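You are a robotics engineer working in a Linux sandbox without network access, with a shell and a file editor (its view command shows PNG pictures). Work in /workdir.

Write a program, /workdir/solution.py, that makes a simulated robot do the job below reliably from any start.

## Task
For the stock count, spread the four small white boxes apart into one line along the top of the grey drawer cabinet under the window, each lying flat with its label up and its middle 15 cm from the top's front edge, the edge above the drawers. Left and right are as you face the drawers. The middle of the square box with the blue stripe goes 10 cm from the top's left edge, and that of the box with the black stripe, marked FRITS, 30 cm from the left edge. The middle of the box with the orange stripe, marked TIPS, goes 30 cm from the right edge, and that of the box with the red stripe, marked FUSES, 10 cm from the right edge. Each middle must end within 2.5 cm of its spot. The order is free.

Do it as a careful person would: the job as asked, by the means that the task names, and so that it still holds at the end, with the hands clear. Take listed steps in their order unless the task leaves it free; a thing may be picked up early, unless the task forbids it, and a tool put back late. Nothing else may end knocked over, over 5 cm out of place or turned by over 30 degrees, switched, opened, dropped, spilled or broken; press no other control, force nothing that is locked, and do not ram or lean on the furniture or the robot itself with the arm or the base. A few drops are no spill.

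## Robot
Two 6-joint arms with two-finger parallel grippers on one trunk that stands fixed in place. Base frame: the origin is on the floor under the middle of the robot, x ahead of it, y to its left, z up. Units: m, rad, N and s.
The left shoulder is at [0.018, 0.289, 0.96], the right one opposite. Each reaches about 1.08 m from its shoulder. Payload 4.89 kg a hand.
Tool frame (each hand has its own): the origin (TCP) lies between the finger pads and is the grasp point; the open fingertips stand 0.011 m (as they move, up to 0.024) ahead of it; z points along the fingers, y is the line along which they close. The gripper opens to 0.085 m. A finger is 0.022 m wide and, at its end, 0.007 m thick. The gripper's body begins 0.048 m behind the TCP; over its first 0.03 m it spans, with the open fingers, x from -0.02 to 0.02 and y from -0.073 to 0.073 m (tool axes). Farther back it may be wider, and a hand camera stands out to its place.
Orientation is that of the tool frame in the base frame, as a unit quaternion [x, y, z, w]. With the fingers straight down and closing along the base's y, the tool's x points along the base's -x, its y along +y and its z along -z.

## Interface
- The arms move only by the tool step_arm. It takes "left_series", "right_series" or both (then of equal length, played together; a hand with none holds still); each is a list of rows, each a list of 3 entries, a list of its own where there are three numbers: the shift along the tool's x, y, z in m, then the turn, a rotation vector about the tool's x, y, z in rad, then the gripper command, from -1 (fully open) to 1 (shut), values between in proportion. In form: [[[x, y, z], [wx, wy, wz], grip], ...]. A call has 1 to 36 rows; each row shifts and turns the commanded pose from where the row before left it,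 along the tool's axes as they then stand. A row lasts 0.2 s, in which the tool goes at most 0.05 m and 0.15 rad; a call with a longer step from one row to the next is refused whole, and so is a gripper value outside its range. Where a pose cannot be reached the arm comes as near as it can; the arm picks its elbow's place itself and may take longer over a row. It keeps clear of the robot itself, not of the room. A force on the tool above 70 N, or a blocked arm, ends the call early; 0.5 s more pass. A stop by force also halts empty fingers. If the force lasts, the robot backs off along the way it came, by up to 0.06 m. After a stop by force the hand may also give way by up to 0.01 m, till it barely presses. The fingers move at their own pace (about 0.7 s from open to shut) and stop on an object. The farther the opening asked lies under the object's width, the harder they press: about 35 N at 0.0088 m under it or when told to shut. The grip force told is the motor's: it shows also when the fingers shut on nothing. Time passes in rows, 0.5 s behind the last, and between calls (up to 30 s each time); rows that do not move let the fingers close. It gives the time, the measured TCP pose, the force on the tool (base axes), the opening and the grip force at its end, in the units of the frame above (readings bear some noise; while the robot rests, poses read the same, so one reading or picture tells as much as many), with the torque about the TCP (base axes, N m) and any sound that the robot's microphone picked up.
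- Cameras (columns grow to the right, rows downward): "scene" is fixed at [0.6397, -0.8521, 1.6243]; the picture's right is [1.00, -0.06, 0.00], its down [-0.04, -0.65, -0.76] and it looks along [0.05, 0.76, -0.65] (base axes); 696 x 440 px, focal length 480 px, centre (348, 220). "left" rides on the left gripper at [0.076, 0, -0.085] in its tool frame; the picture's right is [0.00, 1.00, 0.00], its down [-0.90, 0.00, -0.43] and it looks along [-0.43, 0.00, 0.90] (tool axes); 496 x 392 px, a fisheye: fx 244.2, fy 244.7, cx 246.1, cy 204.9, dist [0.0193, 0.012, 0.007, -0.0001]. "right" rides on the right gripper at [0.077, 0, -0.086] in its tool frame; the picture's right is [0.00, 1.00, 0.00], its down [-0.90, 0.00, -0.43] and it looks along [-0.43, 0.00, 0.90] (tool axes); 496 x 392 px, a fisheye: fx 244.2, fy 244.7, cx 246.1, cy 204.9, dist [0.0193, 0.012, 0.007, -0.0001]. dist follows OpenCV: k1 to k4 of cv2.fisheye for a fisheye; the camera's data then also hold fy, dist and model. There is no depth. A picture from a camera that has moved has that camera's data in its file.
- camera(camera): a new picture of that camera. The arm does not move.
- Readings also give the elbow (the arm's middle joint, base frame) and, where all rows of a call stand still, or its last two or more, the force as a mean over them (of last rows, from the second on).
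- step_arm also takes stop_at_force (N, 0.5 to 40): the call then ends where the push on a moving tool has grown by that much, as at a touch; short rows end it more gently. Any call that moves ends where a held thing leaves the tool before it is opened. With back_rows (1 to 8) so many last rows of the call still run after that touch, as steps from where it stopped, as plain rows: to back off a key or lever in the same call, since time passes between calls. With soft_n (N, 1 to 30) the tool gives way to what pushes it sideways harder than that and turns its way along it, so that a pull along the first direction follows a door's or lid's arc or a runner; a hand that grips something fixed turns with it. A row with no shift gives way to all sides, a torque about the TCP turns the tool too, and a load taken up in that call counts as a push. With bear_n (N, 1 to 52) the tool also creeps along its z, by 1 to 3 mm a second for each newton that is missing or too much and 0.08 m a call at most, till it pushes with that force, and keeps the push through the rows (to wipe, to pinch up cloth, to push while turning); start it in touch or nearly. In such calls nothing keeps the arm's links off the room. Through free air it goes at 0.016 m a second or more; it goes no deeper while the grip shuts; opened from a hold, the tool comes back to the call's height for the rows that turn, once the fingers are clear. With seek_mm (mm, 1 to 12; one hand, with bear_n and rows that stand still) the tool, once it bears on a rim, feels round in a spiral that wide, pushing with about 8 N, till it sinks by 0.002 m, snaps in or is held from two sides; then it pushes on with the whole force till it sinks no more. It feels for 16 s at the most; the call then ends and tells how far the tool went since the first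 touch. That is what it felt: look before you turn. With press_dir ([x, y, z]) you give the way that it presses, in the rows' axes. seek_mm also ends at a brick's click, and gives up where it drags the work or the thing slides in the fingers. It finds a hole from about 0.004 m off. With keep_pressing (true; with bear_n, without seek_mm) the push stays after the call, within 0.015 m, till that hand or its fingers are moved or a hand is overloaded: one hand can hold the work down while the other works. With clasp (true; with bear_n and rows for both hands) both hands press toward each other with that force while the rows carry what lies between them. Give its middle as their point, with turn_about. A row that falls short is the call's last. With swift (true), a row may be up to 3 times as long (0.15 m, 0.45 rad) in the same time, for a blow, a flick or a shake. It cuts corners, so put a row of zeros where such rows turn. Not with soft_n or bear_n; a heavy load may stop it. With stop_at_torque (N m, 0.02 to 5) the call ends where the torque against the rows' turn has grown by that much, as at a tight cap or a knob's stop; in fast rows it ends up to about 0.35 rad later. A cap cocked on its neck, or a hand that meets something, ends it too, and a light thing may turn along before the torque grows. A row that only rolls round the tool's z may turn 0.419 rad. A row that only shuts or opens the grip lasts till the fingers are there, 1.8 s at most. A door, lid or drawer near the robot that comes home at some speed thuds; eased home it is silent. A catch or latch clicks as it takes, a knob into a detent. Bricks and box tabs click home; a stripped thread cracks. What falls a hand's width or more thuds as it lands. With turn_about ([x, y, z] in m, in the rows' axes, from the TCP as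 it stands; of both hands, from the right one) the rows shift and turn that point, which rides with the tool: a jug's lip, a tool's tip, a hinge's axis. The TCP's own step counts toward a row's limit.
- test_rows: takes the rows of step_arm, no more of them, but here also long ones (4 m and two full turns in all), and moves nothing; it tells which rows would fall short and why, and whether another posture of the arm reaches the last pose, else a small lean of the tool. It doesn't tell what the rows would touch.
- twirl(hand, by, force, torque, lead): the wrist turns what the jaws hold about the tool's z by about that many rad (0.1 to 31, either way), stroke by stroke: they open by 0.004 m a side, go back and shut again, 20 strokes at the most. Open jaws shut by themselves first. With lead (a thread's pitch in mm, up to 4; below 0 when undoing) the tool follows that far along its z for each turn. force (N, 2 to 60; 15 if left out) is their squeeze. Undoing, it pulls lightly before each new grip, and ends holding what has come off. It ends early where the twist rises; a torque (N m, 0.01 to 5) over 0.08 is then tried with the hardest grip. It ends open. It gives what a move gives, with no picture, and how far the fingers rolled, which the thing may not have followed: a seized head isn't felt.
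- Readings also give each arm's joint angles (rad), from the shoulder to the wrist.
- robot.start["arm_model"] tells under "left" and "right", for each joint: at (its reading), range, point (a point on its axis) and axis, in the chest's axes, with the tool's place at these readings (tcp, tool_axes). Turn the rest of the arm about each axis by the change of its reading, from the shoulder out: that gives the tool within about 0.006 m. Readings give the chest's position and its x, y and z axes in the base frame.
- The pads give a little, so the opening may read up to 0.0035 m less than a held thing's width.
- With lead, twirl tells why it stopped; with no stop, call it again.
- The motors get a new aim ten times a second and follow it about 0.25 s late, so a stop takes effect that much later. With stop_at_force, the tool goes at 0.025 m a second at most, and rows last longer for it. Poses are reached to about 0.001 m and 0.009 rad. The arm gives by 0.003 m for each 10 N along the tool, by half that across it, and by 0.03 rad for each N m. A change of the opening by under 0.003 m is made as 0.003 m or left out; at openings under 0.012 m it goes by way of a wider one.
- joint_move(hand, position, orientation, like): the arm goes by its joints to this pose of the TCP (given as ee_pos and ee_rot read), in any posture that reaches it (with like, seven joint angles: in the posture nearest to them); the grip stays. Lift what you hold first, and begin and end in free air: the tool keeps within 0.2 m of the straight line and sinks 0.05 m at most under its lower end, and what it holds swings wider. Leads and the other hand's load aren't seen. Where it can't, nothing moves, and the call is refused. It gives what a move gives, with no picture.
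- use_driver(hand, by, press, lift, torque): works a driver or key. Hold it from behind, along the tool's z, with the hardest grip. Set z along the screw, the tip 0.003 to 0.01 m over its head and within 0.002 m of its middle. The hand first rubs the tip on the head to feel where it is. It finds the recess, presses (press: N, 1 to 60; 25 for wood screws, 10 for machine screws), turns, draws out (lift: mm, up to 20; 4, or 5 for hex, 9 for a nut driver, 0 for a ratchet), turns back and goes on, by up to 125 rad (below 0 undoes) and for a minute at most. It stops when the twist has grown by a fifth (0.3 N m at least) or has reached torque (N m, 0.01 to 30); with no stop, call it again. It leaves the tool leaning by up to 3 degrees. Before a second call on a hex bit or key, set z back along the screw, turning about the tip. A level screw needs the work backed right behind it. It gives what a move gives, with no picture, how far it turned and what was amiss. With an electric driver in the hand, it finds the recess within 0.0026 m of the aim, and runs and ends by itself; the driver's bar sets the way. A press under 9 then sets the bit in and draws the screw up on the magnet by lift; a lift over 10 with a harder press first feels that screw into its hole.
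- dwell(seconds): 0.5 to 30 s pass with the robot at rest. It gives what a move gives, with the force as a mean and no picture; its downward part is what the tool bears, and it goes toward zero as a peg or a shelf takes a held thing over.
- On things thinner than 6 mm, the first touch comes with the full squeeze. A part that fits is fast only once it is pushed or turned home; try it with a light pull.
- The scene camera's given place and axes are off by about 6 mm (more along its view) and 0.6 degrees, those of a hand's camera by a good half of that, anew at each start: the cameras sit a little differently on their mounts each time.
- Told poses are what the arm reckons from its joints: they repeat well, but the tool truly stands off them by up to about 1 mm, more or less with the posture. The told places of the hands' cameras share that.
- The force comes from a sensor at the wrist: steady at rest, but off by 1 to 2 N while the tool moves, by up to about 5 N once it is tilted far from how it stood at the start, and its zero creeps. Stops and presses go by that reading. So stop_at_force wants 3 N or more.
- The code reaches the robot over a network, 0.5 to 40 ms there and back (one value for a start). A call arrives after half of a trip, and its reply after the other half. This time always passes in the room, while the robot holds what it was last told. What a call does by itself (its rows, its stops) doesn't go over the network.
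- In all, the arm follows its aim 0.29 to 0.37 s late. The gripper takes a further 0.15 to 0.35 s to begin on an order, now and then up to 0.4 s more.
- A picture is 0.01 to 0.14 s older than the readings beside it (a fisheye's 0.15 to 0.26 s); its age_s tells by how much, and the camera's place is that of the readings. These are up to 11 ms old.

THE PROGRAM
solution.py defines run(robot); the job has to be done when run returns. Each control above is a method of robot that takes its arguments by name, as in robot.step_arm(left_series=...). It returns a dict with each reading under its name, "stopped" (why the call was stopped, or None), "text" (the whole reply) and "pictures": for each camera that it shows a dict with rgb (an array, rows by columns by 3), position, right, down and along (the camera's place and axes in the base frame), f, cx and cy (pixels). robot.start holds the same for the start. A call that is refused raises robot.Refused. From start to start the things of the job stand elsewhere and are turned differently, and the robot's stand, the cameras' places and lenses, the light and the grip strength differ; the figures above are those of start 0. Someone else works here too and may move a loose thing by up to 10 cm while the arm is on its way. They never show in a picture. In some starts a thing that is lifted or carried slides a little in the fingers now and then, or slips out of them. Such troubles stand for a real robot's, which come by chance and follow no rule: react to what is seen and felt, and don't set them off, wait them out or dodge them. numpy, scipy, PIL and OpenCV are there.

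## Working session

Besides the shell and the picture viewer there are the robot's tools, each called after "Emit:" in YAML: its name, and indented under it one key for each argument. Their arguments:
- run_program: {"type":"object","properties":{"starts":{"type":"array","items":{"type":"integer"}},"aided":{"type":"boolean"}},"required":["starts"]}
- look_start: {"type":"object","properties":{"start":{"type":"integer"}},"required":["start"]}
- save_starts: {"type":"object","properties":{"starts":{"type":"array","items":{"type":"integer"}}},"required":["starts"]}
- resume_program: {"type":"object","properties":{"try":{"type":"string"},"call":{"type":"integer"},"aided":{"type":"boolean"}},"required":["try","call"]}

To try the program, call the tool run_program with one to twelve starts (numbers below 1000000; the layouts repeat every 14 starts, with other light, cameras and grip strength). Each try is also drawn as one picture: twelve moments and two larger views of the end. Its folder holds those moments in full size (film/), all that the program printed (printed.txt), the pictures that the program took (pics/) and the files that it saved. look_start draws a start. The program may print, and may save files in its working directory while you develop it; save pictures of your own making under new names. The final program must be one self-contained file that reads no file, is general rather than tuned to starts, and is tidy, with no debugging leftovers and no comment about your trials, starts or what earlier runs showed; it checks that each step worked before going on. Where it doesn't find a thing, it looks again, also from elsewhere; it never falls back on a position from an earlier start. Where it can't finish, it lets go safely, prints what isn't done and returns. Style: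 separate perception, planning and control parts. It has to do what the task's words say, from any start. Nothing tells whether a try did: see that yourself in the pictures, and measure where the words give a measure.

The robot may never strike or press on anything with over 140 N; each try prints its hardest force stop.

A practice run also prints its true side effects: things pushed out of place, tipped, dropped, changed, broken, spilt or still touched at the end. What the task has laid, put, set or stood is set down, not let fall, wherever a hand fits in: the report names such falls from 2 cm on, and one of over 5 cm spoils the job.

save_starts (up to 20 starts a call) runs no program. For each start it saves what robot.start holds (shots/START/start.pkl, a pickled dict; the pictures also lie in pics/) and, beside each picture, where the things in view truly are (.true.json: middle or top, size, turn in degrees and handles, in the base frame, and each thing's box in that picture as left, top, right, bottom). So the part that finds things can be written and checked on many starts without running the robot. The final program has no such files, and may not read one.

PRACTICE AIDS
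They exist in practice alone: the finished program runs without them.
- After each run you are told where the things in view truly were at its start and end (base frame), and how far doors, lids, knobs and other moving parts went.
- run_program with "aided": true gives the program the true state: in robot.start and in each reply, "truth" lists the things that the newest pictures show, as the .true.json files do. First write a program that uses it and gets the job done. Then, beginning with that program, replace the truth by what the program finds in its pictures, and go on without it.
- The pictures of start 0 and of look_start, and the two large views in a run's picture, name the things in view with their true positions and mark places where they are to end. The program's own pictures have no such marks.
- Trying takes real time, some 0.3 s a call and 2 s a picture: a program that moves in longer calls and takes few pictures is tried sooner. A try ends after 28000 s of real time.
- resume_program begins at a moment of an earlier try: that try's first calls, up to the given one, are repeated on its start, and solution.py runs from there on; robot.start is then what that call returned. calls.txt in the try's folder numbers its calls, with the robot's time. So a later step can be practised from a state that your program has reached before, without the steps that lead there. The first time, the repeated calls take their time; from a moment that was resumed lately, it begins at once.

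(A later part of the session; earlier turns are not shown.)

```bash
cd /workdir && cat src/a_head.py src/b1_view.py src/b2_box.py
```

```text
"""Spread four small boxes into one line along the top of the drawer cabinet.

The program has three parts. Perception calibrates the hand cameras and finds the
cabinet top and the boxes in pictures. Planning chooses the order of the moves, the arm,
the grasp and the route. Control moves the arms and checks every step. Positions are in
the base frame and in metres, angles in radians, unless a name says otherwise.
"""
import functools
import heapq
import itertools
import math
from dataclasses import dataclass, replace

import cv2
import numpy as np
from scipy.spatial.transform import Rotation


# --------------------------------------------------------------------------------------
# The job and the things in it
# --------------------------------------------------------------------------------------

@dataclass(frozen=True)
class Kind:
    """One of the boxes: its size, its label and where it belongs."""
    name: str
    size: tuple        # along the stripe, across the stripe, height
    stripe: tuple      # RGB
    title: tuple       # width and height of the lettering, and its offset from the middle
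    edge: str          # the edge of the top that its spot is measured from
    from_edge: float


KINDS = (
    Kind("MEMBRANES", (0.07, 0.07, 0.030), (40, 90, 180), (0.059, 0.006, 0.0137), "left", 0.10),
    Kind("FRITS", (0.07, 0.05, 0.025), (50, 50, 50), (0.058, 0.014, 0.010), "left", 0.30),
    Kind("TIPS", (0.07, 0.05, 0.025), (250, 150, 45), (0.053, 0.017, 0.010), "right", 0.30),
    Kind("FUSES", (0.07, 0.05, 0.025), (220, 50, 50), (0.058, 0.012, 0.010), "right", 0.10),
)
FROM_FRONT = 0.15
TOLERANCE = 0.025
GOOD_ENOUGH = 0.010            # a box this near to its spot is left alone

TOP_WIDTH, TOP_DEPTH, TOP_HEIGHT = 0.80, 0.42, 0.93
DRAWER_LIP = 0.016             # the drawer fronts stand out this far, just under the top
WALL_GAP = 0.012               # between the top's back edge and the wall

SIDES = ("left", "right")
LEFTWARD = {"left": 1, "right": -1}
FULL_OPENING = 0.085


def heading(yaw):
    return np.array([math.cos(yaw), math.sin(yaw)])


def turn(yaw):
    c, s = math.cos(yaw), math.sin(yaw)
    return np.array([[c, -s], [s, c]])


def wrap(angle, period=2 * math.pi):
    return (angle + period / 2) % period - period / 2


def lift_to(xy, z):
    """Points of the ground plan, put at height z."""
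    xy = np.asarray(xy, float)
    return np.concatenate([xy, np.broadcast_to(z, xy.shape[:-1])[..., None]], axis=-1)


@dataclass(frozen=True, eq=False)
class Top:
    """The cabinet top. Its own axes run from the middle of its front edge back and left."""
    front: np.ndarray
    yaw: float

    def to_base(self, back_left):
        return self.front + np.asarray(back_left) @ turn(self.yaw).T

    def to_own(self, xy):
        return (np.asarray(xy) - self.front) @ turn(self.yaw)

    def inset(self, xy):
        """How far points lie inside the top's outline."""
        own = self.to_own(xy)
        back, left = own[..., 0], own[..., 1]
        return np.minimum(np.minimum(back, TOP_DEPTH - back), TOP_WIDTH / 2 - np.abs(left))

    def spot(self, kind):
        """Where a box belongs; the front edge is taken at the middle of the drawers' lip."""
        left = (TOP_WIDTH / 2 - kind.from_edge) * LEFTWARD[kind.edge]
        return self.to_base([FROM_FRONT - DRAWER_LIP / 2, left])


@dataclass(frozen=True, eq=False)
class Box:
    """A box lying label up; yaw is the reading direction of its label."""
    kind: Kind
    xy: np.ndarray
    yaw: float

    def distance(self, points):
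        """Signed distance to the box from points in space, or in the ground plan."""
        size = self.kind.size
        out = np.abs((points[..., :2] - self.xy) @ turn(self.yaw)) - np.array(size[:2]) / 2
        if points.shape[-1] == 3:
            out = np.concatenate([out, points[..., 2:] - TOP_HEIGHT - size[2]], axis=-1)
        return np.linalg.norm(np.maximum(out, 0), axis=-1) + np.minimum(out.max(axis=-1), 0)

    def apart(self, other):
        """How much another place of this box differs, in shift and in turn."""
        return float(np.linalg.norm(self.xy - other.xy) + 0.035 * abs(wrap(self.yaw - other.yaw)))

    def outline(self):
        ring = np.array([[1, 1], [1, 0], [1, -1], [0, -1], [-1, -1], [-1, 0], [-1, 1], [0, 1]])
        return self.xy + (ring * self.kind.size[:2] / 2) @ turn(self.yaw).T


@dataclass(frozen=True, eq=False)
class Pose:
    """A tool pose with level jaws: the fingers point down and lean out towards yaw."""
    position: np.ndarray
    yaw: float
    lean: float

    @property
    def axes(self):
        cy, sy = math.cos(self.yaw), math.sin(self.yaw)
        cl, sl = math.cos(self.lean), math.sin(self.lean)
        return np.array([[-cy * cl, -sy, cy * sl], [-sy * cl, cy, sy * sl], [-sl, 0.0, -cl]])

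    def raised(self, height):
        return replace(self, position=self.position + [0.0, 0.0, height])

    def backed(self, distance):
        return replace(self, position=self.position - distance * self.axes[:, 2])

    def towards(self, other, share):
        return Pose(self.position + share * (other.position - self.position),
                    self.yaw + share * (other.yaw - self.yaw),
                    self.lean + share * (other.lean - self.lean))


def fingertip_reach(opening):
    """How far the fingertips stand ahead of the TCP; they swing forward as they close."""
    return 0.0245 - 0.0135 * ((opening - 0.01) / 0.075) ** 2


def hand_blocks(opening):
    """The gripper as blocks in the tool frame, each a range in x, y and z."""
    tip, inner = fingertip_reach(opening), opening / 2
    blocks = [((-0.020, 0.020), (-0.073, 0.073), (-0.078, -0.048))]
    for s in (-1, 1):
        blocks += [((-0.011, 0.011), (s * inner, s * (inner + 0.008)), (tip - 0.012, tip)),
                   ((-0.011, 0.011), (s * inner, s * (inner + 0.013)), (tip - 0.038, tip - 0.012)),
                   ((-0.018, 0.018), (s * inner * 0.6, s * (inner + 0.028)), (-0.05, tip - 0.038))]
    return blocks


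def block_points(block, counts):
    spans = [np.linspace(low, high, n) for (low, high), n in zip(block, counts)]
    return np.stack(np.meshgrid(*spans), axis=-1).reshape(-1, 3)


# --------------------------------------------------------------------------------------
# Perception
# --------------------------------------------------------------------------------------

def edge_field(rgb):
    """Thin edges as vectors at twice their normal's angle, of length 1 where they are clear."""
    smooth = cv2.GaussianBlur(np.sqrt(rgb + 0.02), (0, 0), 1.0)
    dx, dy = (cv2.Sobel(smooth, cv2.CV_32F, *order, scale=1 / 8) for order in ((1, 0), (0, 1)))
    field = np.stack([(dx * dx - dy * dy).mean(axis=2), (2 * dx * dy).mean(axis=2)], axis=-1)
    energy = np.linalg.norm(field, axis=-1) + 1e-12
    crest = energy / cv2.dilate(energy, np.ones((3, 3), np.uint8))
    grain = 6 * np.median(energy) + 0.003 ** 2
    return field * (crest / (energy + grain))[..., None]


class View:
    """A picture with its camera, whose place is corrected along its own axes.
    A hand's view also knows what the gripper hides."""

    def __init__(self, picture, correction, tool=None, opening=FULL_OPENING):
        self.picture = picture
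        self.rgb = np.asarray(picture["rgb"], np.float32) / 255
        self.grey = cv2.GaussianBlur(self.rgb.mean(axis=2), (0, 0), 0.7)
        self.edges = {0: edge_field(self.rgb)}
        burnt = (self.grey > min(0.97, self.grey.max() - 0.025)).astype(np.uint8)
        self.unglared = 1 - cv2.erode(burnt, np.ones((5, 5), np.uint8)).astype(np.float32)
        self.axes = np.array([picture[key] for key in ("right", "down", "along")], float)
        self.position = np.array(picture["position"], float) + correction @ self.axes
        self.tool, self.opening = tool, opening
        self.clear = np.zeros(self.grey.shape, np.float32)
        self.clear[2:-2, 2:-2] = 1
        if tool is not None:
            rows, columns = np.indices(self.grey.shape)
            lens_rim = 1.1 * picture["f"]
            self.clear[np.hypot(columns - picture["cx"], rows - picture["cy"]) > lens_rim] = 0
            for block in hand_blocks(opening):
                pixels = self.project(tool[0] + block_points(block, (3, 5, 3)) @ tool[1].T)
                cv2.fillConvexPoly(self.clear, cv2.convexHull(np.rint(pixels).astype(np.int32)), 0)
            self.clear = cv2.erode(self.clear, np.ones((5, 5), np.uint8))

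    def corrected(self, correction):
        return View(self.picture, correction, self.tool, self.opening)

    def project(self, points):
        p = self.picture
        x, y, z = np.moveaxis((points - self.position) @ self.axes.T, -1, 0)
        if p.get("model") == "fisheye":
            radius = np.hypot(x, y) + 1e-9
            angle = np.arctan2(radius, z)
            scale = angle * np.polyval(np.append(p["dist"][::-1], 1), angle ** 2) / radius
        else:
            scale = 1 / np.maximum(z, 1e-3)
        return np.stack([p["cx"] - 0.5 + p["f"] * scale * x,
                         p["cy"] - 0.5 + p.get("fy", p["f"]) * scale * y], axis=-1)

    def sample(self, image, points):
        """An image of this view at a two-dimensional array of points in space."""
        pixels = self.project(points).astype(np.float32)
        return cv2.remap(image, pixels, None, cv2.INTER_LINEAR, borderMode=cv2.BORDER_REPLICATE)

    def edge_support(self, lines, blur):
        """How well the picture's edges follow lines, given as rows of points in space.

        Returns, for each piece of each line, the support, the length in pixels and
        where in the picture it lies.
        """
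        if blur not in self.edges:
            self.edges[blur] = cv2.GaussianBlur(self.edges[0], (0, 0), blur) * max(1.0, blur)
        pixels = self.project(lines).astype(np.float32)
        dx, dy = np.moveaxis(np.diff(pixels, axis=-2), -1, 0)
        middles = ((pixels[..., 1:, :] + pixels[..., :-1, :]) / 2).reshape(len(lines), -1, 2)
        field = cv2.remap(self.edges[blur], middles, None, cv2.INTER_LINEAR).reshape(*dx.shape, 2)
        square = dx * dx + dy * dy + 1e-9
        along = (field[..., 0] * (dy * dy - dx * dx) - field[..., 1] * 2 * dx * dy) / square
        support = np.maximum(0, 2 * along - np.linalg.norm(field, axis=-1))
        return support, np.sqrt(square), middles

    def pixel_size(self, point):
        """The length that a pixel covers on a level plane at a point."""
        steps = self.project(point + 0.001 * np.eye(3)[:2]) - self.project(point)
        return 0.001 / math.sqrt(abs(np.linalg.det(steps)) + 1e-9)


def climb(score, start, steps, rounds):
    """Maximises a score that takes many rows of parameters at once, on shrinking grids."""
    best, steps = np.array(start, float), np.array(steps, float)
    pattern = np.array(list(itertools.product((0, -1, 1), repeat=len(best))))
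    for _ in range(rounds):
        for _ in range(6):
            scores = score(best + pattern * steps)
            index = int(np.argmax(scores))
            best = best + pattern[index] * steps
            if index == 0:
                break
        steps = steps / 2
    return best, float(scores[index])


def grid(*spans):
    return np.stack(np.meshgrid(*spans, indexing="ij"), axis=-1).reshape(-1, len(spans))


def lines_between(ends, pieces):
    """Rows of points along straight lines, each line given by its two ends."""
    ends = np.array(ends, float)
    return np.linspace(ends[:, 0], ends[:, 1], pieces + 1, axis=1)


def calibrate_hand_camera(views):
    """A hand camera's correction, from where the open fingers' pads show in its pictures."""
    tip, near, far = 0.011, 0.0085, -0.0135     # the pads' visible outline, in the tool frame
    ends = []
    for s in (-1, 1):
        inner, outer = s * 0.0433, s * 0.0505
        ends += [((near, inner, tip), (near, outer, tip)),
                 ((near, inner, tip), (far, inner, tip)),
                 ((far, inner, tip), (far, inner, tip - 0.025)),
                 ((near, outer, tip), (near, outer, tip - 0.008))]
    lines = lines_between(ends, 6)

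    def score(corrections, blur):
        total = 0.0
        for view in views:
            position, axes = view.tool
            moved = position - corrections @ view.axes
            support = view.edge_support(moved[:, None, None] + lines @ axes.T, blur)[0]
            total += support.mean(axis=(1, 2)) / len(views)
        return total

    span = np.arange(-0.009, 0.0091, 0.00075)
    candidates = grid(span, span, 1.6 * span)
    rough = candidates[np.argmax(score(candidates, 1.5))]
    return climb(lambda c: score(c, 0.6), rough, [0.0004, 0.0004, 0.0008], 3)[0]


def rim(gap):
    """Points in the top's own axes, a gap outside its front, back, left and right edge."""
    side, front, back = TOP_WIDTH / 2, -DRAWER_LIP, TOP_DEPTH
    ends = ([((u, 0.02 - side), (u, side - 0.02)) for u in (front - gap, back + gap)]
            + [((0.02, v), (back - 0.02, v)) for v in (side + gap, -side - gap)])
    return lines_between(ends, 29).reshape(-1, 2)


def fit_top(views, near=None):
    """Lays the top's outline on the pictures: without a guess where they turn darker all round
    it, near a guess on any step in brightness. Returns it with how clearly each edge shows."""

    def steps(poses, gap):
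        """For each view, pose and point of the rim: the step, and whether it is in view."""
        cos, sin = np.cos(poses[:, 2:]), np.sin(poses[:, 2:])
        sides = [lift_to(np.stack([poses[:, :1] + cos * u - sin * v,
                                   poses[:, 1:2] + sin * u + cos * v], -1), TOP_HEIGHT)
                 for u, v in (rim(-gap).T, rim(gap).T)]
        within, out = (np.array([view.sample(view.grey, side) for view in views]) for side in sides)
        clear = np.prod([[view.sample(view.clear, side) for view in views] for side in sides], 0)
        return clear * np.tanh(2.5 * (within - out) / (within + out + 0.1)), clear

    def score(poses, gap):
        step = steps(poses, gap)[0]
        return (step if near is None else np.maximum(step, -0.7 * step)).mean(axis=(0, 2))

    if near is None:
        poses = grid(np.arange(0.45, 0.86, 0.015), np.arange(-0.35, 0.351, 0.02),
                     np.radians(np.arange(-24, 25, 3)))
        scores = np.concatenate([score(part, 0.014) for part in np.array_split(poses, 8)])
    else:
        span = np.arange(-0.036, 0.037, 0.006)
        poses = [*near.front, near.yaw] + grid(span, span, np.radians([-3, -1.5, 0, 1.5, 3]))
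        scores = score(poses, 0.007)
    pose, _ = climb(lambda p: score(p, 0.007), poses[np.argmax(scores)], [0.004, 0.004, 0.01], 2)
    pose, _ = climb(lambda p: score(p, 0.003), pose, [0.002, 0.002, 0.004], 3)
    step, seen = np.abs(steps(pose[None], 0.006)).reshape(2, len(views), 4, -1).sum(axis=(1, 3))
    return Top(pose[:2], float(pose[2])), step / np.maximum(seen, 10)

STRIPE_SHARE = 0.19            # of the label's depth
SIDE_NORMALS = np.array([[0, -1], [1, 0], [0, 1], [-1, 0]])


def box_lines(kind):
    """A box's edges in its own axes: the top, the stripe, the foot and the corners."""
    x, y, height = kind.size[0] / 2, kind.size[1] / 2, kind.size[2]
    corners = [(-x, -y), (x, -y), (x, y), (-x, y)]
    ring = list(zip(corners, corners[1:] + corners[:1]))
    stripe = y * (2 * STRIPE_SHARE - 1)
    return lines_between([((*a, height), (*b, height)) for a, b in ring]
                         + [((-x, stripe, height), (x, stripe, height))]
                         + [((*a, 0), (*b, 0)) for a, b in ring]
                         + [((*a, 0), (*a, height)) for a in corners], 10)


def box_support(view, kind, poses, blur):
    """For rows of x, y and yaw: the share of the box's visible edges that the picture
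    shows, and the share of them that is in plain view. Glare counts neither way."""
    own = box_lines(kind)
    cos, sin = np.cos(poses[:, 2, None, None]), np.sin(poses[:, 2, None, None])
    x = poses[:, 0, None, None] + cos * own[..., 0] - sin * own[..., 1]
    y = poses[:, 1, None, None] + sin * own[..., 0] + cos * own[..., 1]
    lines = lift_to(np.stack([x, y], axis=-1), TOP_HEIGHT + own[..., 2])
    support, length, middles = view.edge_support(lines, blur)

    dx, dy = (view.position[:2] - poses[:, :2]).T
    cos, sin = cos[:, 0, 0], sin[:, 0, 0]
    camera = np.stack([cos * dx + sin * dy, cos * dy - sin * dx], axis=-1)
    beyond = camera @ SIDE_NORMALS.T - np.abs(SIDE_NORMALS) @ kind.size[:2] / 2
    facing = np.clip(beyond / (0.25 * (view.position[2] - TOP_HEIGHT)) - 0.3, 0, 1)
    weight = np.hstack([np.ones((len(poses), 5)), 0.5 * facing,
                        np.maximum(facing, np.roll(facing, 1, axis=1))])[..., None] * length
    clear, plain = (cv2.remap(image, middles, None, cv2.INTER_LINEAR).reshape(length.shape)
                    for image in (view.clear, view.unglared))
    whole = weight.sum(axis=(1, 2))
    in_view = (weight * clear * plain).sum(axis=(1, 2))
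    shown = (weight * clear * support).sum(axis=(1, 2))
    return shown / (in_view + 0.2 * (whole - in_view)), in_view / whole


def fit_box(view, guess, reach, swing):
    """Fits a box's edges near a guess. Returns the box, its support and its share in view."""
    def support(blur):
        return lambda poses: box_support(view, guess.kind, poses, blur)[0]

    pixel = view.pixel_size(np.append(guess.xy, TOP_HEIGHT + guess.kind.size[2]))
    step = max(0.002, reach / 8)
    span = np.arange(-reach, reach + 1e-6, step)
    turns = np.linspace(-swing, swing, 2 * math.ceil(swing / (step / 0.035)) + 1)
    starts = [np.append(guess.xy, guess.yaw)]
    poses = starts[0] + grid(span, span, turns)
    rough = support(min(3.0, max(1.0, round(0.6 * step / pixel))))
    scores = rough(poses)
    for _ in range(3):
        starts.append(poses[np.argmax(scores)])
        scores[np.linalg.norm((poses - starts[-1]) * [1, 1, 0.035], axis=1) < 2.1 * step] = 0
    fits = [climb(support(0.6), climb(rough, start, [step / 2, step / 2, step / 0.07], 1)[0],
                  [0.0008, 0.0008, 0.02], 3) for start in starts]
    pose, _ = max(fits, key=lambda fit: fit[1] - 2 * np.linalg.norm(fit[0][:2] - guess.xy))
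    shown, in_view = box_support(view, guess.kind, pose[None], 0.6)
    return Box(guess.kind, pose[:2], wrap(float(pose[2]))), float(shown[0]), float(in_view[0])


def calibrate_scene_camera(scene, boxes, hand_views):
    """The fixed camera's correction: the shift that lays the boxes as it shows them on the
    boxes in the hands' views."""
    def score(shifts, blur):
        poses = np.pad(shifts, ((0, 0), (0, 1)))
        return sum(box_support(view, box.kind, poses + [*box.xy, box.yaw], blur)[0]
                   for box in boxes for view in hand_views)

    span = np.arange(-0.045, 0.046, 0.003)
    shifts = grid(span, span)
    shift, _ = climb(lambda s: score(s, 1.0), shifts[np.argmax(score(shifts, 2.0))], [0.002] * 2, 2)
    return scene.axes @ np.append(shift, 0.0)
```

```bash
cd /workdir && cat src/b3_label.py src/b4_track.py
```

```text
COARSE, FINE = 0.003, 0.0015   # pixel sizes of the flattened pictures that labels are sought in
LABEL_MARGIN = 0.003


def colour_features(rgb):
    """Brightness and two amplified colour differences."""
    return rgb @ np.array([[1 / 3, 1.0, 0.5], [1 / 3, -1.0, 0.5], [1 / 3, 0.0, -1.0]], np.float32)


def lettering(text, width, height):
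    """Ink coverage of a word in bold capitals, fitted to a size in pixels."""
    letters = []
    for letter in text:
        sheet = np.zeros((120, 120), np.uint8)
        cv2.putText(sheet, letter, (20, 95), cv2.FONT_HERSHEY_SIMPLEX, 3, 255, 11, cv2.LINE_AA)
        x, y, w, h = cv2.boundingRect(sheet)
        letters.append(cv2.resize(sheet[y:y + h, x - 3:x + w + 3], (w + 6, 70)))
    word = np.hstack(letters)[:, 3:-3]
    return cv2.resize(word, (width, height), interpolation=cv2.INTER_AREA) / np.float32(255)


@functools.cache
def label_template(kind, cell):
    """A drawing of a box's label with a grey margin, as colour features."""
    def dots(length):
        return round(length / 0.00025)

    columns, rows, margin = dots(kind.size[0]), dots(kind.size[1]), dots(LABEL_MARGIN)
    label = np.ones((rows, columns, 3), np.float32)
    label[round(rows * (1 - STRIPE_SHARE)):] = np.array(kind.stripe) / 255
    width, height, offset = (dots(length) for length in kind.title)
    top, left = (rows - height) // 2 - offset, (columns - width) // 2
    ink = lettering(kind.name, width, height)
    label[top:top + height, left:left + width] -= 0.7 * ink[..., None]
    label = np.pad(label, ((margin, margin), (margin, margin), (0, 0)), constant_values=0.7)
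    label = cv2.GaussianBlur(label, (0, 0), dots(0.0014))
    small = cv2.resize(label, None, fx=1 / dots(cell), fy=1 / dots(cell), interpolation=cv2.INTER_AREA)
    features = colour_features(small)
    return features - features.mean(axis=(0, 1))


def flatten(view, centre, yaw, shape, cell, height):
    """The view on a level plane round a point, seen from above with yaw to the right:
    its colour features, where it is clear, and the place of each pixel."""
    rows, columns = shape
    own = np.stack(np.meshgrid(np.arange(2 * columns) - columns + 0.5,
                               rows - 0.5 - np.arange(2 * rows)), axis=-1) * cell / 2
    points = lift_to(centre + own @ turn(yaw).T, TOP_HEIGHT + height)
    rgb, clear, places = (cv2.resize(image, (columns, rows), interpolation=cv2.INTER_AREA)
                          for image in (view.sample(view.rgb, points),
                                        view.sample(view.clear, points), points))
    return colour_features(cv2.GaussianBlur(rgb, (0, 0), 0.001 / cell)), clear, places[..., :2]


def label_likeness(view, box):
    """Correlation of the picture with the box's label at its place."""
    template = label_template(box.kind, FINE)
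    seen, clear, _ = flatten(view, box.xy, box.yaw, template.shape[:2], FINE, box.kind.size[2])
    if clear.mean() < 0.6:
        return 0.0
    seen, template = (a[clear > 0.5] - a[clear > 0.5].mean(axis=0) for a in (seen, template))
    return float((seen * template).sum() / math.sqrt((template ** 2).sum()
                                                     * ((seen ** 2).sum() + 2e-4 * len(seen))))


def label_candidates(view, top, kinds, count=5):
    """The places on the top that look most like each label."""
    shape = (round((TOP_DEPTH + 0.06) / COARSE), round((TOP_WIDTH + 0.06) / COARSE))
    middle, plane_yaw = top.to_base([TOP_DEPTH / 2, 0.0]), top.yaw - math.pi / 2
    plane, clear, places = flatten(view, middle, plane_yaw, shape, COARSE, 0.027)
    side = math.ceil(math.hypot(*shape))
    outside = (top.inset(places) < 0.015) | (cv2.blur(clear, (21, 21)) < 0.8)
    best = {kind: np.zeros(shape, np.float32) for kind in kinds}
    yaws = {kind: np.zeros(shape) for kind in kinds}
    for degrees in range(0, 90, 15):
        warp = cv2.getRotationMatrix2D(((shape[1] - 1) / 2, (shape[0] - 1) / 2), -degrees, 1)
        warp[:, 2] += (side - shape[1]) / 2, (side - shape[0]) / 2
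        turned = cv2.warpAffine(plane, warp, (side, side), borderMode=cv2.BORDER_REPLICATE)
        for kind, quarter in itertools.product(kinds, range(4)):
            template = label_template(kind, COARSE)
            template = template - template.mean(axis=1, keepdims=True) * np.float32([0.6, 0, 0])
            template = np.ascontiguousarray(np.rot90(template, quarter))
            scores = cv2.matchTemplate(turned, template, cv2.TM_CCOEFF_NORMED)
            back = warp.copy()
            back[:, 2] -= (np.array(template.shape[1::-1]) - 1) / 2
            scores = cv2.warpAffine(scores, back, shape[::-1],
                                    flags=cv2.INTER_LINEAR | cv2.WARP_INVERSE_MAP)
            yaws[kind][scores > best[kind]] = plane_yaw + math.radians(degrees + 90 * quarter)
            best[kind] = np.maximum(best[kind], scores)
    candidates = []
    for kind in kinds:
        scores = np.where(outside, 0, best[kind])
        for _ in range(count):
            peak = np.unravel_index(np.argmax(scores), shape)
            if scores[peak] < 0.3:
                break
            candidates.append(Box(kind, places[peak], wrap(yaws[kind][peak])))
            scores[np.linalg.norm(places - places[peak], axis=-1) < 0.025] = 0
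    return candidates



def rival_likeness(view, box):
    """How well the likeliest of the other labels would fit at a box's place."""
    return max(label_likeness(view, replace(box, kind=kind)) for kind in KINDS if kind != box.kind)


def follow_box(view, known, reach):
    """A box near its known place, with its share in view, or None if it does not show there.
    The farther from that place the fit lies, the clearer it has to be."""
    if box_support(view, known.kind, np.array([[*known.xy, known.yaw]]), 0.6)[1][0] < 0.25:
        return None
    box, support, in_view = fit_box(view, known, reach, 0.12)
    if in_view < 0.33 or support < min(0.40, 0.27 + 10 * np.linalg.norm(box.xy - known.xy)):
        return None
    if rival_likeness(view, box) > max(0.75, label_likeness(view, box) + 0.08):
        return None
    return box, in_view


def find_boxes(view, top, kinds, taken):
    """The boxes of these kinds, each with its share in view, that show by label and edges
    where no other box lies."""
    sightings = []
    for guess in label_candidates(view, top, kinds) if kinds else []:
        box, support, in_view = fit_box(view, guess, 0.006, 0.16)
        likeness = label_likeness(view, box)
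        if (in_view > 0.7 and support > 0.31 and likeness + support > 1.08
                and likeness > rival_likeness(view, box)):
            sightings.append((likeness + support, box, in_view))
    found = {}
    for _, box, in_view in sorted(sightings, key=lambda sighting: -sighting[0]):
        others = [other for other in taken if other.kind != box.kind]
        others += [other for other, _ in found.values()]
        if box.kind not in found and all(other.distance(box.xy) > 0.014 for other in others):
            found[box.kind] = box, in_view
    return list(found.values())


class Tracker:
    """Keeps the best knowledge of where each box lies.

    A box is confirmed once a picture shows it at a place that was known before.
    """

    def __init__(self, top):
        self.top = top
        self.boxes = {}
        self.doubt = {}
        self.seen = set()
        self.confirmed = set()

    def expect(self, box):
        """Takes a place that has not been seen yet as the guess for the next look."""
        self.boxes[box.kind], self.doubt[box.kind] = box, math.inf

    def forget(self, kind):
        self.boxes.pop(kind, None)

    def note(self, view, box, in_view):
        """Keeps a sighting, unless it merely agrees with a sharper one."""
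        kind = box.kind
        doubt = 8 * view.pixel_size(np.append(box.xy, TOP_HEIGHT + kind.size[2])) / in_view ** 2
        change = box.apart(self.boxes[kind]) if kind in self.boxes else math.inf
        if change > doubt or doubt < 1.3 * self.doubt[kind]:
            self.boxes[kind], self.doubt[kind] = box, doubt
        self.seen.add(kind)
        if change < 0.03:
            self.confirmed.add(kind)
        else:
            self.confirmed.discard(kind)

    def follow(self, view):
        """Looks for the boxes near their known places. Returns the kinds that show there."""
        shown = set()
        for kind, known in list(self.boxes.items()):
            fit = follow_box(view, known, 0.02)
            if fit:
                self.note(view, *fit)
                shown.add(kind)
        return shown

    def search(self, view, known):
        """Looks all over the top for all boxes but the known ones."""
        taken = [box for kind, box in self.boxes.items() if kind in self.seen]
        for box, in_view in find_boxes(view, self.top, [k for k in KINDS if k not in known], taken):
            self.note(view, box, in_view)
```

```bash
cd /workdir && cat src/c_plan.py
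```

```text
# --------------------------------------------------------------------------------------
# Planning
# --------------------------------------------------------------------------------------

LEANS = np.radians([0, 12, 20, 27, 33, 40])   # the back of the top is reached only by leaning
SHIFTS = (0.0, -0.008, 0.008, -0.015, -0.022)
TIP_CLEARANCE = 0.0035         # fingertips over the top
JAW_PLAY = 0.014               # opening beyond the box's width
HOVER = 0.065                  # back along the fingers, where the hand looks before and after
CARRY_HEIGHT = 0.040           # just over the other boxes
CAMERA_BLOCK = ((0.060, 0.095), (-0.016, 0.016), (-0.110, -0.078))


class Reach:
    """Which tool poses an arm can take with its elbow still a little bent."""

    LEAST_BEND = 0.2
    MOST_ROLL = math.radians(115)

    def __init__(self, start, side):
        model = start["arm_model"][side]
        point = np.array(model["point"]) + start["chest position"]
        across = np.array(model["axis"][1])

        def in_plane(a, b):
            return np.linalg.norm(np.cross(point[b] - point[a], across))

        self.base = point[0]
        self.offset = float((point[5] - point[0]) @ across)
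        self.span = (in_plane(1, 3) + in_plane(3, 4)) * math.cos(self.LEAST_BEND / 2)
        self.wrist = float(abs((point[6] - point[5]) @ model["axis"][5]))
        flange = np.array(model["tcp"]) + start["chest position"] - point[5]
        self.tool = float(flange @ model["tool_axes"][2])

    def spare(self, pose):
        """How much farther the arm could stretch at this pose; below zero it is out of reach."""
        sl = math.sin(pose.lean)
        zx, zy, zz = math.cos(pose.yaw) * sl, math.sin(pose.yaw) * sl, -math.cos(pose.lean)
        x, y, z = (pose.position - self.base).tolist()
        x, y, z = x - self.tool * zx, y - self.tool * zy, z - self.tool * zz
        radial = math.sqrt(max(x * x + y * y - self.offset ** 2, 1e-6))
        pan = math.atan2(y, x) - math.atan2(self.offset, radial)
        if abs(pose.yaw - pan) > self.MOST_ROLL:
            return -1.0
        pitch = math.atan2(zx * math.cos(pan) + zy * math.sin(pan), -zz)
        return self.span - math.hypot(radial - self.wrist * math.cos(pitch),
                                      z - self.wrist * math.sin(pitch))


@dataclass(frozen=True)
class Grasp:
    """How a hand holds a box, relative to the box."""
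    side: str
    quarter: int       # quarter turns from the box's yaw to the tool's
    lean: float
    shift: float       # off the middle, along the gripped faces

    def width(self, kind):
        return kind.size[1 - self.quarter % 2]

    def opening(self, kind):
        return min(self.width(kind) + JAW_PLAY, FULL_OPENING)

    def pose(self, box):
        yaw = wrap(box.yaw + self.quarter * math.pi / 2)
        height = (TIP_CLEARANCE + fingertip_reach(self.width(box.kind) - 0.003)
                  * math.cos(self.lean) + 0.011 * math.sin(self.lean))
        pads_ahead = (height - 0.6 * box.kind.size[2]) * math.tan(self.lean)
        xy = box.xy + (self.shift - pads_ahead) * heading(yaw)
        return Pose(np.append(xy, TOP_HEIGHT + height), yaw, self.lean)


@dataclass(frozen=True, eq=False)
class Move:
    """Carrying one box; cost counts in plain moves."""
    source: Box
    target: Box
    grasp: Grasp
    via: np.ndarray
    cost: float

    def carry_poses(self):
        start = self.grasp.pose(self.source).raised(CARRY_HEIGHT)
        end = self.grasp.pose(self.target).raised(CARRY_HEIGHT)
        first = np.linalg.norm(self.via - self.source.xy)
        share = first / (first + np.linalg.norm(self.target.xy - self.via) + 1e-9)
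        middle = start.towards(end, share)
        detour = self.via - (self.source.xy + share * (self.target.xy - self.source.xy))
        return [start, replace(middle, position=middle.position + np.append(detour, 0)), end]


class Planner:
    """Finds a short sequence of moves, with boxes set aside where they are in the way."""

    def __init__(self, top, reaches):
        self.top = top
        self.reaches = reaches
        self.hands = {}
        self.failures = []
        self.vias = top.to_base(list(itertools.product(np.arange(0.08, 0.33, 0.03),
                                                       np.arange(-0.28, 0.29, 0.04))))
        self.lay_bys = top.to_base([(0.14, -0.2), (0.14, 0.2), (0.14, 0.0), (0.24, -0.2),
                                    (0.24, 0.2), (0.24, -0.08), (0.24, 0.08), (0.09, 0.0)])

    def error(self, box):
        return float(np.linalg.norm(box.xy - self.top.spot(box.kind)))

    def hand_clearance(self, grasp, box, others):
        """The least gap between the open hand at a box and the other boxes or the wall."""
        opening = grasp.opening(box.kind)
        if opening not in self.hands:
            blocks = hand_blocks(opening) + [CAMERA_BLOCK]
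            self.hands[opening] = np.vstack([block_points(b, (5, 2, 3)) for b in blocks])
        pose = grasp.pose(box)
        points = pose.position + self.hands[opening] @ pose.axes.T
        gap = TOP_DEPTH + WALL_GAP - 0.008 - self.top.to_own(points[:, :2])[:, 0].max()
        for other in others:
            if np.linalg.norm(other.xy - box.xy) < 0.19:
                gap = min(gap, other.distance(points).min())
        return gap

    def stance_cost(self, grasp, box, others):
        """The risk of having the hand at a box in this grasp; infinite if it cannot be."""
        pose, reach = grasp.pose(box), self.reaches[grasp.side]
        spare = min(reach.spare(pose.raised(CARRY_HEIGHT)), reach.spare(pose.backed(HOVER)))
        if spare < 0:
            return math.inf
        gap = self.hand_clearance(grasp, box, others)
        if gap < 0.001:
            return math.inf
        return (1.5 * max(0.0, 1 - gap / 0.009) ** 2 + max(0.0, 1 - spare / 0.015)
                + 0.04 * abs(pose.yaw - self.top.yaw))

    def grasp_cost(self, grasp, box, others):
        """A grasp costs more with little play, much lean, off the middle, or if it has failed."""
        failed = sum(move.source.kind == box.kind and move.source.apart(box) < 0.02
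                     and (move.grasp.side, move.grasp.quarter) == (grasp.side, grasp.quarter)
                     for move in self.failures)
        return (self.stance_cost(grasp, box, others) + 0.1 * (grasp.width(box.kind) > 0.06)
                + 2.5 * grasp.lean ** 4 + 15 * abs(grasp.shift) + 0.6 * failed)

    def grasps(self, box, others):
        """The possible grasps with their costs, cheapest first."""
        every = [Grasp(side, quarter, lean, shift)
                 for side, quarter, lean, shift in itertools.product(SIDES, range(4), LEANS, SHIFTS)
                 if abs(shift) < box.kind.size[quarter % 2] / 2 - 0.009]
        costs = [(self.grasp_cost(grasp, box, others), grasp) for grasp in every]
        return sorted((item for item in costs if item[0] < math.inf), key=lambda item: item[0])

    def routes(self, box, end, others):
        """Via points with their costs, cheapest first. Passing over a box or near the
        top's rim costs most: a box that slips there does not land flat on the top."""
        vias = np.vstack([(box.xy + end) / 2, self.vias])
        share = np.linspace(0.04, 0.96, 12)[:, None, None]
        radius = 0.5 * math.hypot(*box.kind.size[:2])
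        cost = 0.0
        for terminal in (box.xy, end):
            points = terminal + share * (vias - terminal)
            gaps = [self.top.inset(points) - 0.02] + [other.distance(points) for other in others]
            risk = sum(np.clip(1 - (gap - 0.02) / radius, 0, 2) ** 2 for gap in gaps)
            cost += np.linalg.norm(vias - terminal, axis=1) * (0.6 + 60 * risk.mean(axis=0))
        return [(cost[i], vias[i]) for i in np.argsort(cost)[:25]]

    def best_move(self, box, end, others, grasps):
        """The cheapest way to bring a box to the point end, or None."""
        if not grasps or any(other.distance(end) < 0.045 for other in others):
            return None
        routes = self.routes(box, end, others)
        best = None
        for grasp_cost, grasp in grasps:
            if best and 1 + grasp_cost + routes[0][0] >= best.cost:
                break
            reach = self.reaches[grasp.side]
            for degrees in (0, 90, -90, 30, -30, 55, -55):
                yaw = self.top.yaw + math.radians(degrees) - grasp.quarter * math.pi / 2
                target = Box(box.kind, end, wrap(yaw))
                cost = 1 + grasp_cost + 0.15 * (degrees % 90 != 0)
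                if best and cost + routes[0][0] >= best.cost:
                    continue
                cost += self.stance_cost(grasp, target, others)
                if cost == math.inf or not self.has_room(target, others):
                    continue
                for route_cost, via in routes:
                    move = Move(box, target, grasp, via, cost + route_cost)
                    if best and move.cost >= best.cost:
                        break
                    a, b, c = move.carry_poses()
                    spare = min(reach.spare(p) for p in (a.towards(b, 0.5), b, b.towards(c, 0.5)))
                    if spare > min(0.011, reach.spare(a)):
                        best = move
                        break
        return best

    def refit(self, move, boxes):
        """A planned move for the places known now, in the same grasp while that is about as
        good as any. None if it can no longer be made."""
        box = boxes[move.source.kind]
        others = [other for other in boxes.values() if other is not box]
        grasps = [(cost - 0.3 * (grasp == move.grasp), grasp)
                  for cost, grasp in self.grasps(box, others)]
        return self.best_move(box, move.target.xy, others, sorted(grasps, key=lambda item: item[0]))

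    @staticmethod
    def has_room(box, others):
        return all(min(other.distance(box.outline()).min(), box.distance(other.outline()).min())
                   > 0.012 for other in others)

    def plan(self, boxes, budget=400):
        """Moves that bring all boxes to their spots, else those that get the farthest.

        A best-first search; a move is worked out only when its turn in the queue comes.
        """
        def open_kinds(layout):
            return [kind for kind, box in layout.items() if self.error(box) > GOOD_ENOUGH]

        def expand(layout, moves, cost):
            grasps, left = {}, open_kinds(layout)
            for kind in left:
                ends = [(self.top.spot(kind), len(left) - 1)]
                ends += [(xy, len(left)) for xy in self.lay_bys
                         if np.linalg.norm(xy - layout[kind].xy) > 0.03]
                for end, remaining in ends:
                    guess = cost + 1.1 + 0.6 * np.linalg.norm(end - layout[kind].xy)
                    heapq.heappush(queue, (guess + 1.8 * remaining, next(serial), cost, moves,
                                           layout, (kind, end, grasps)))

        queue, serial = [], itertools.count()
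        farthest = (len(open_kinds(boxes)), [])
        expand(boxes, [], 0.0)
        while queue and budget:
            _, _, cost, moves, layout, pending = heapq.heappop(queue)
            if pending is None:
                if not open_kinds(layout):
                    return moves
                expand(layout, moves, cost)
                continue
            kind, end, grasps = pending
            others = [box for k, box in layout.items() if k != kind]
            if kind not in grasps:
                grasps[kind] = self.grasps(layout[kind], others)
            move = self.best_move(layout[kind], end, others, grasps[kind])
            if move:
                budget -= 1
                layout, moves, cost = {**layout, kind: move.target}, moves + [move], cost + move.cost
                remaining = len(open_kinds(layout))
                if remaining < farthest[0]:
                    farthest = (remaining, moves)
                heapq.heappush(queue, (cost + 1.8 * remaining, next(serial), cost, moves,
                                       layout, None))
        return farthest[1]
```

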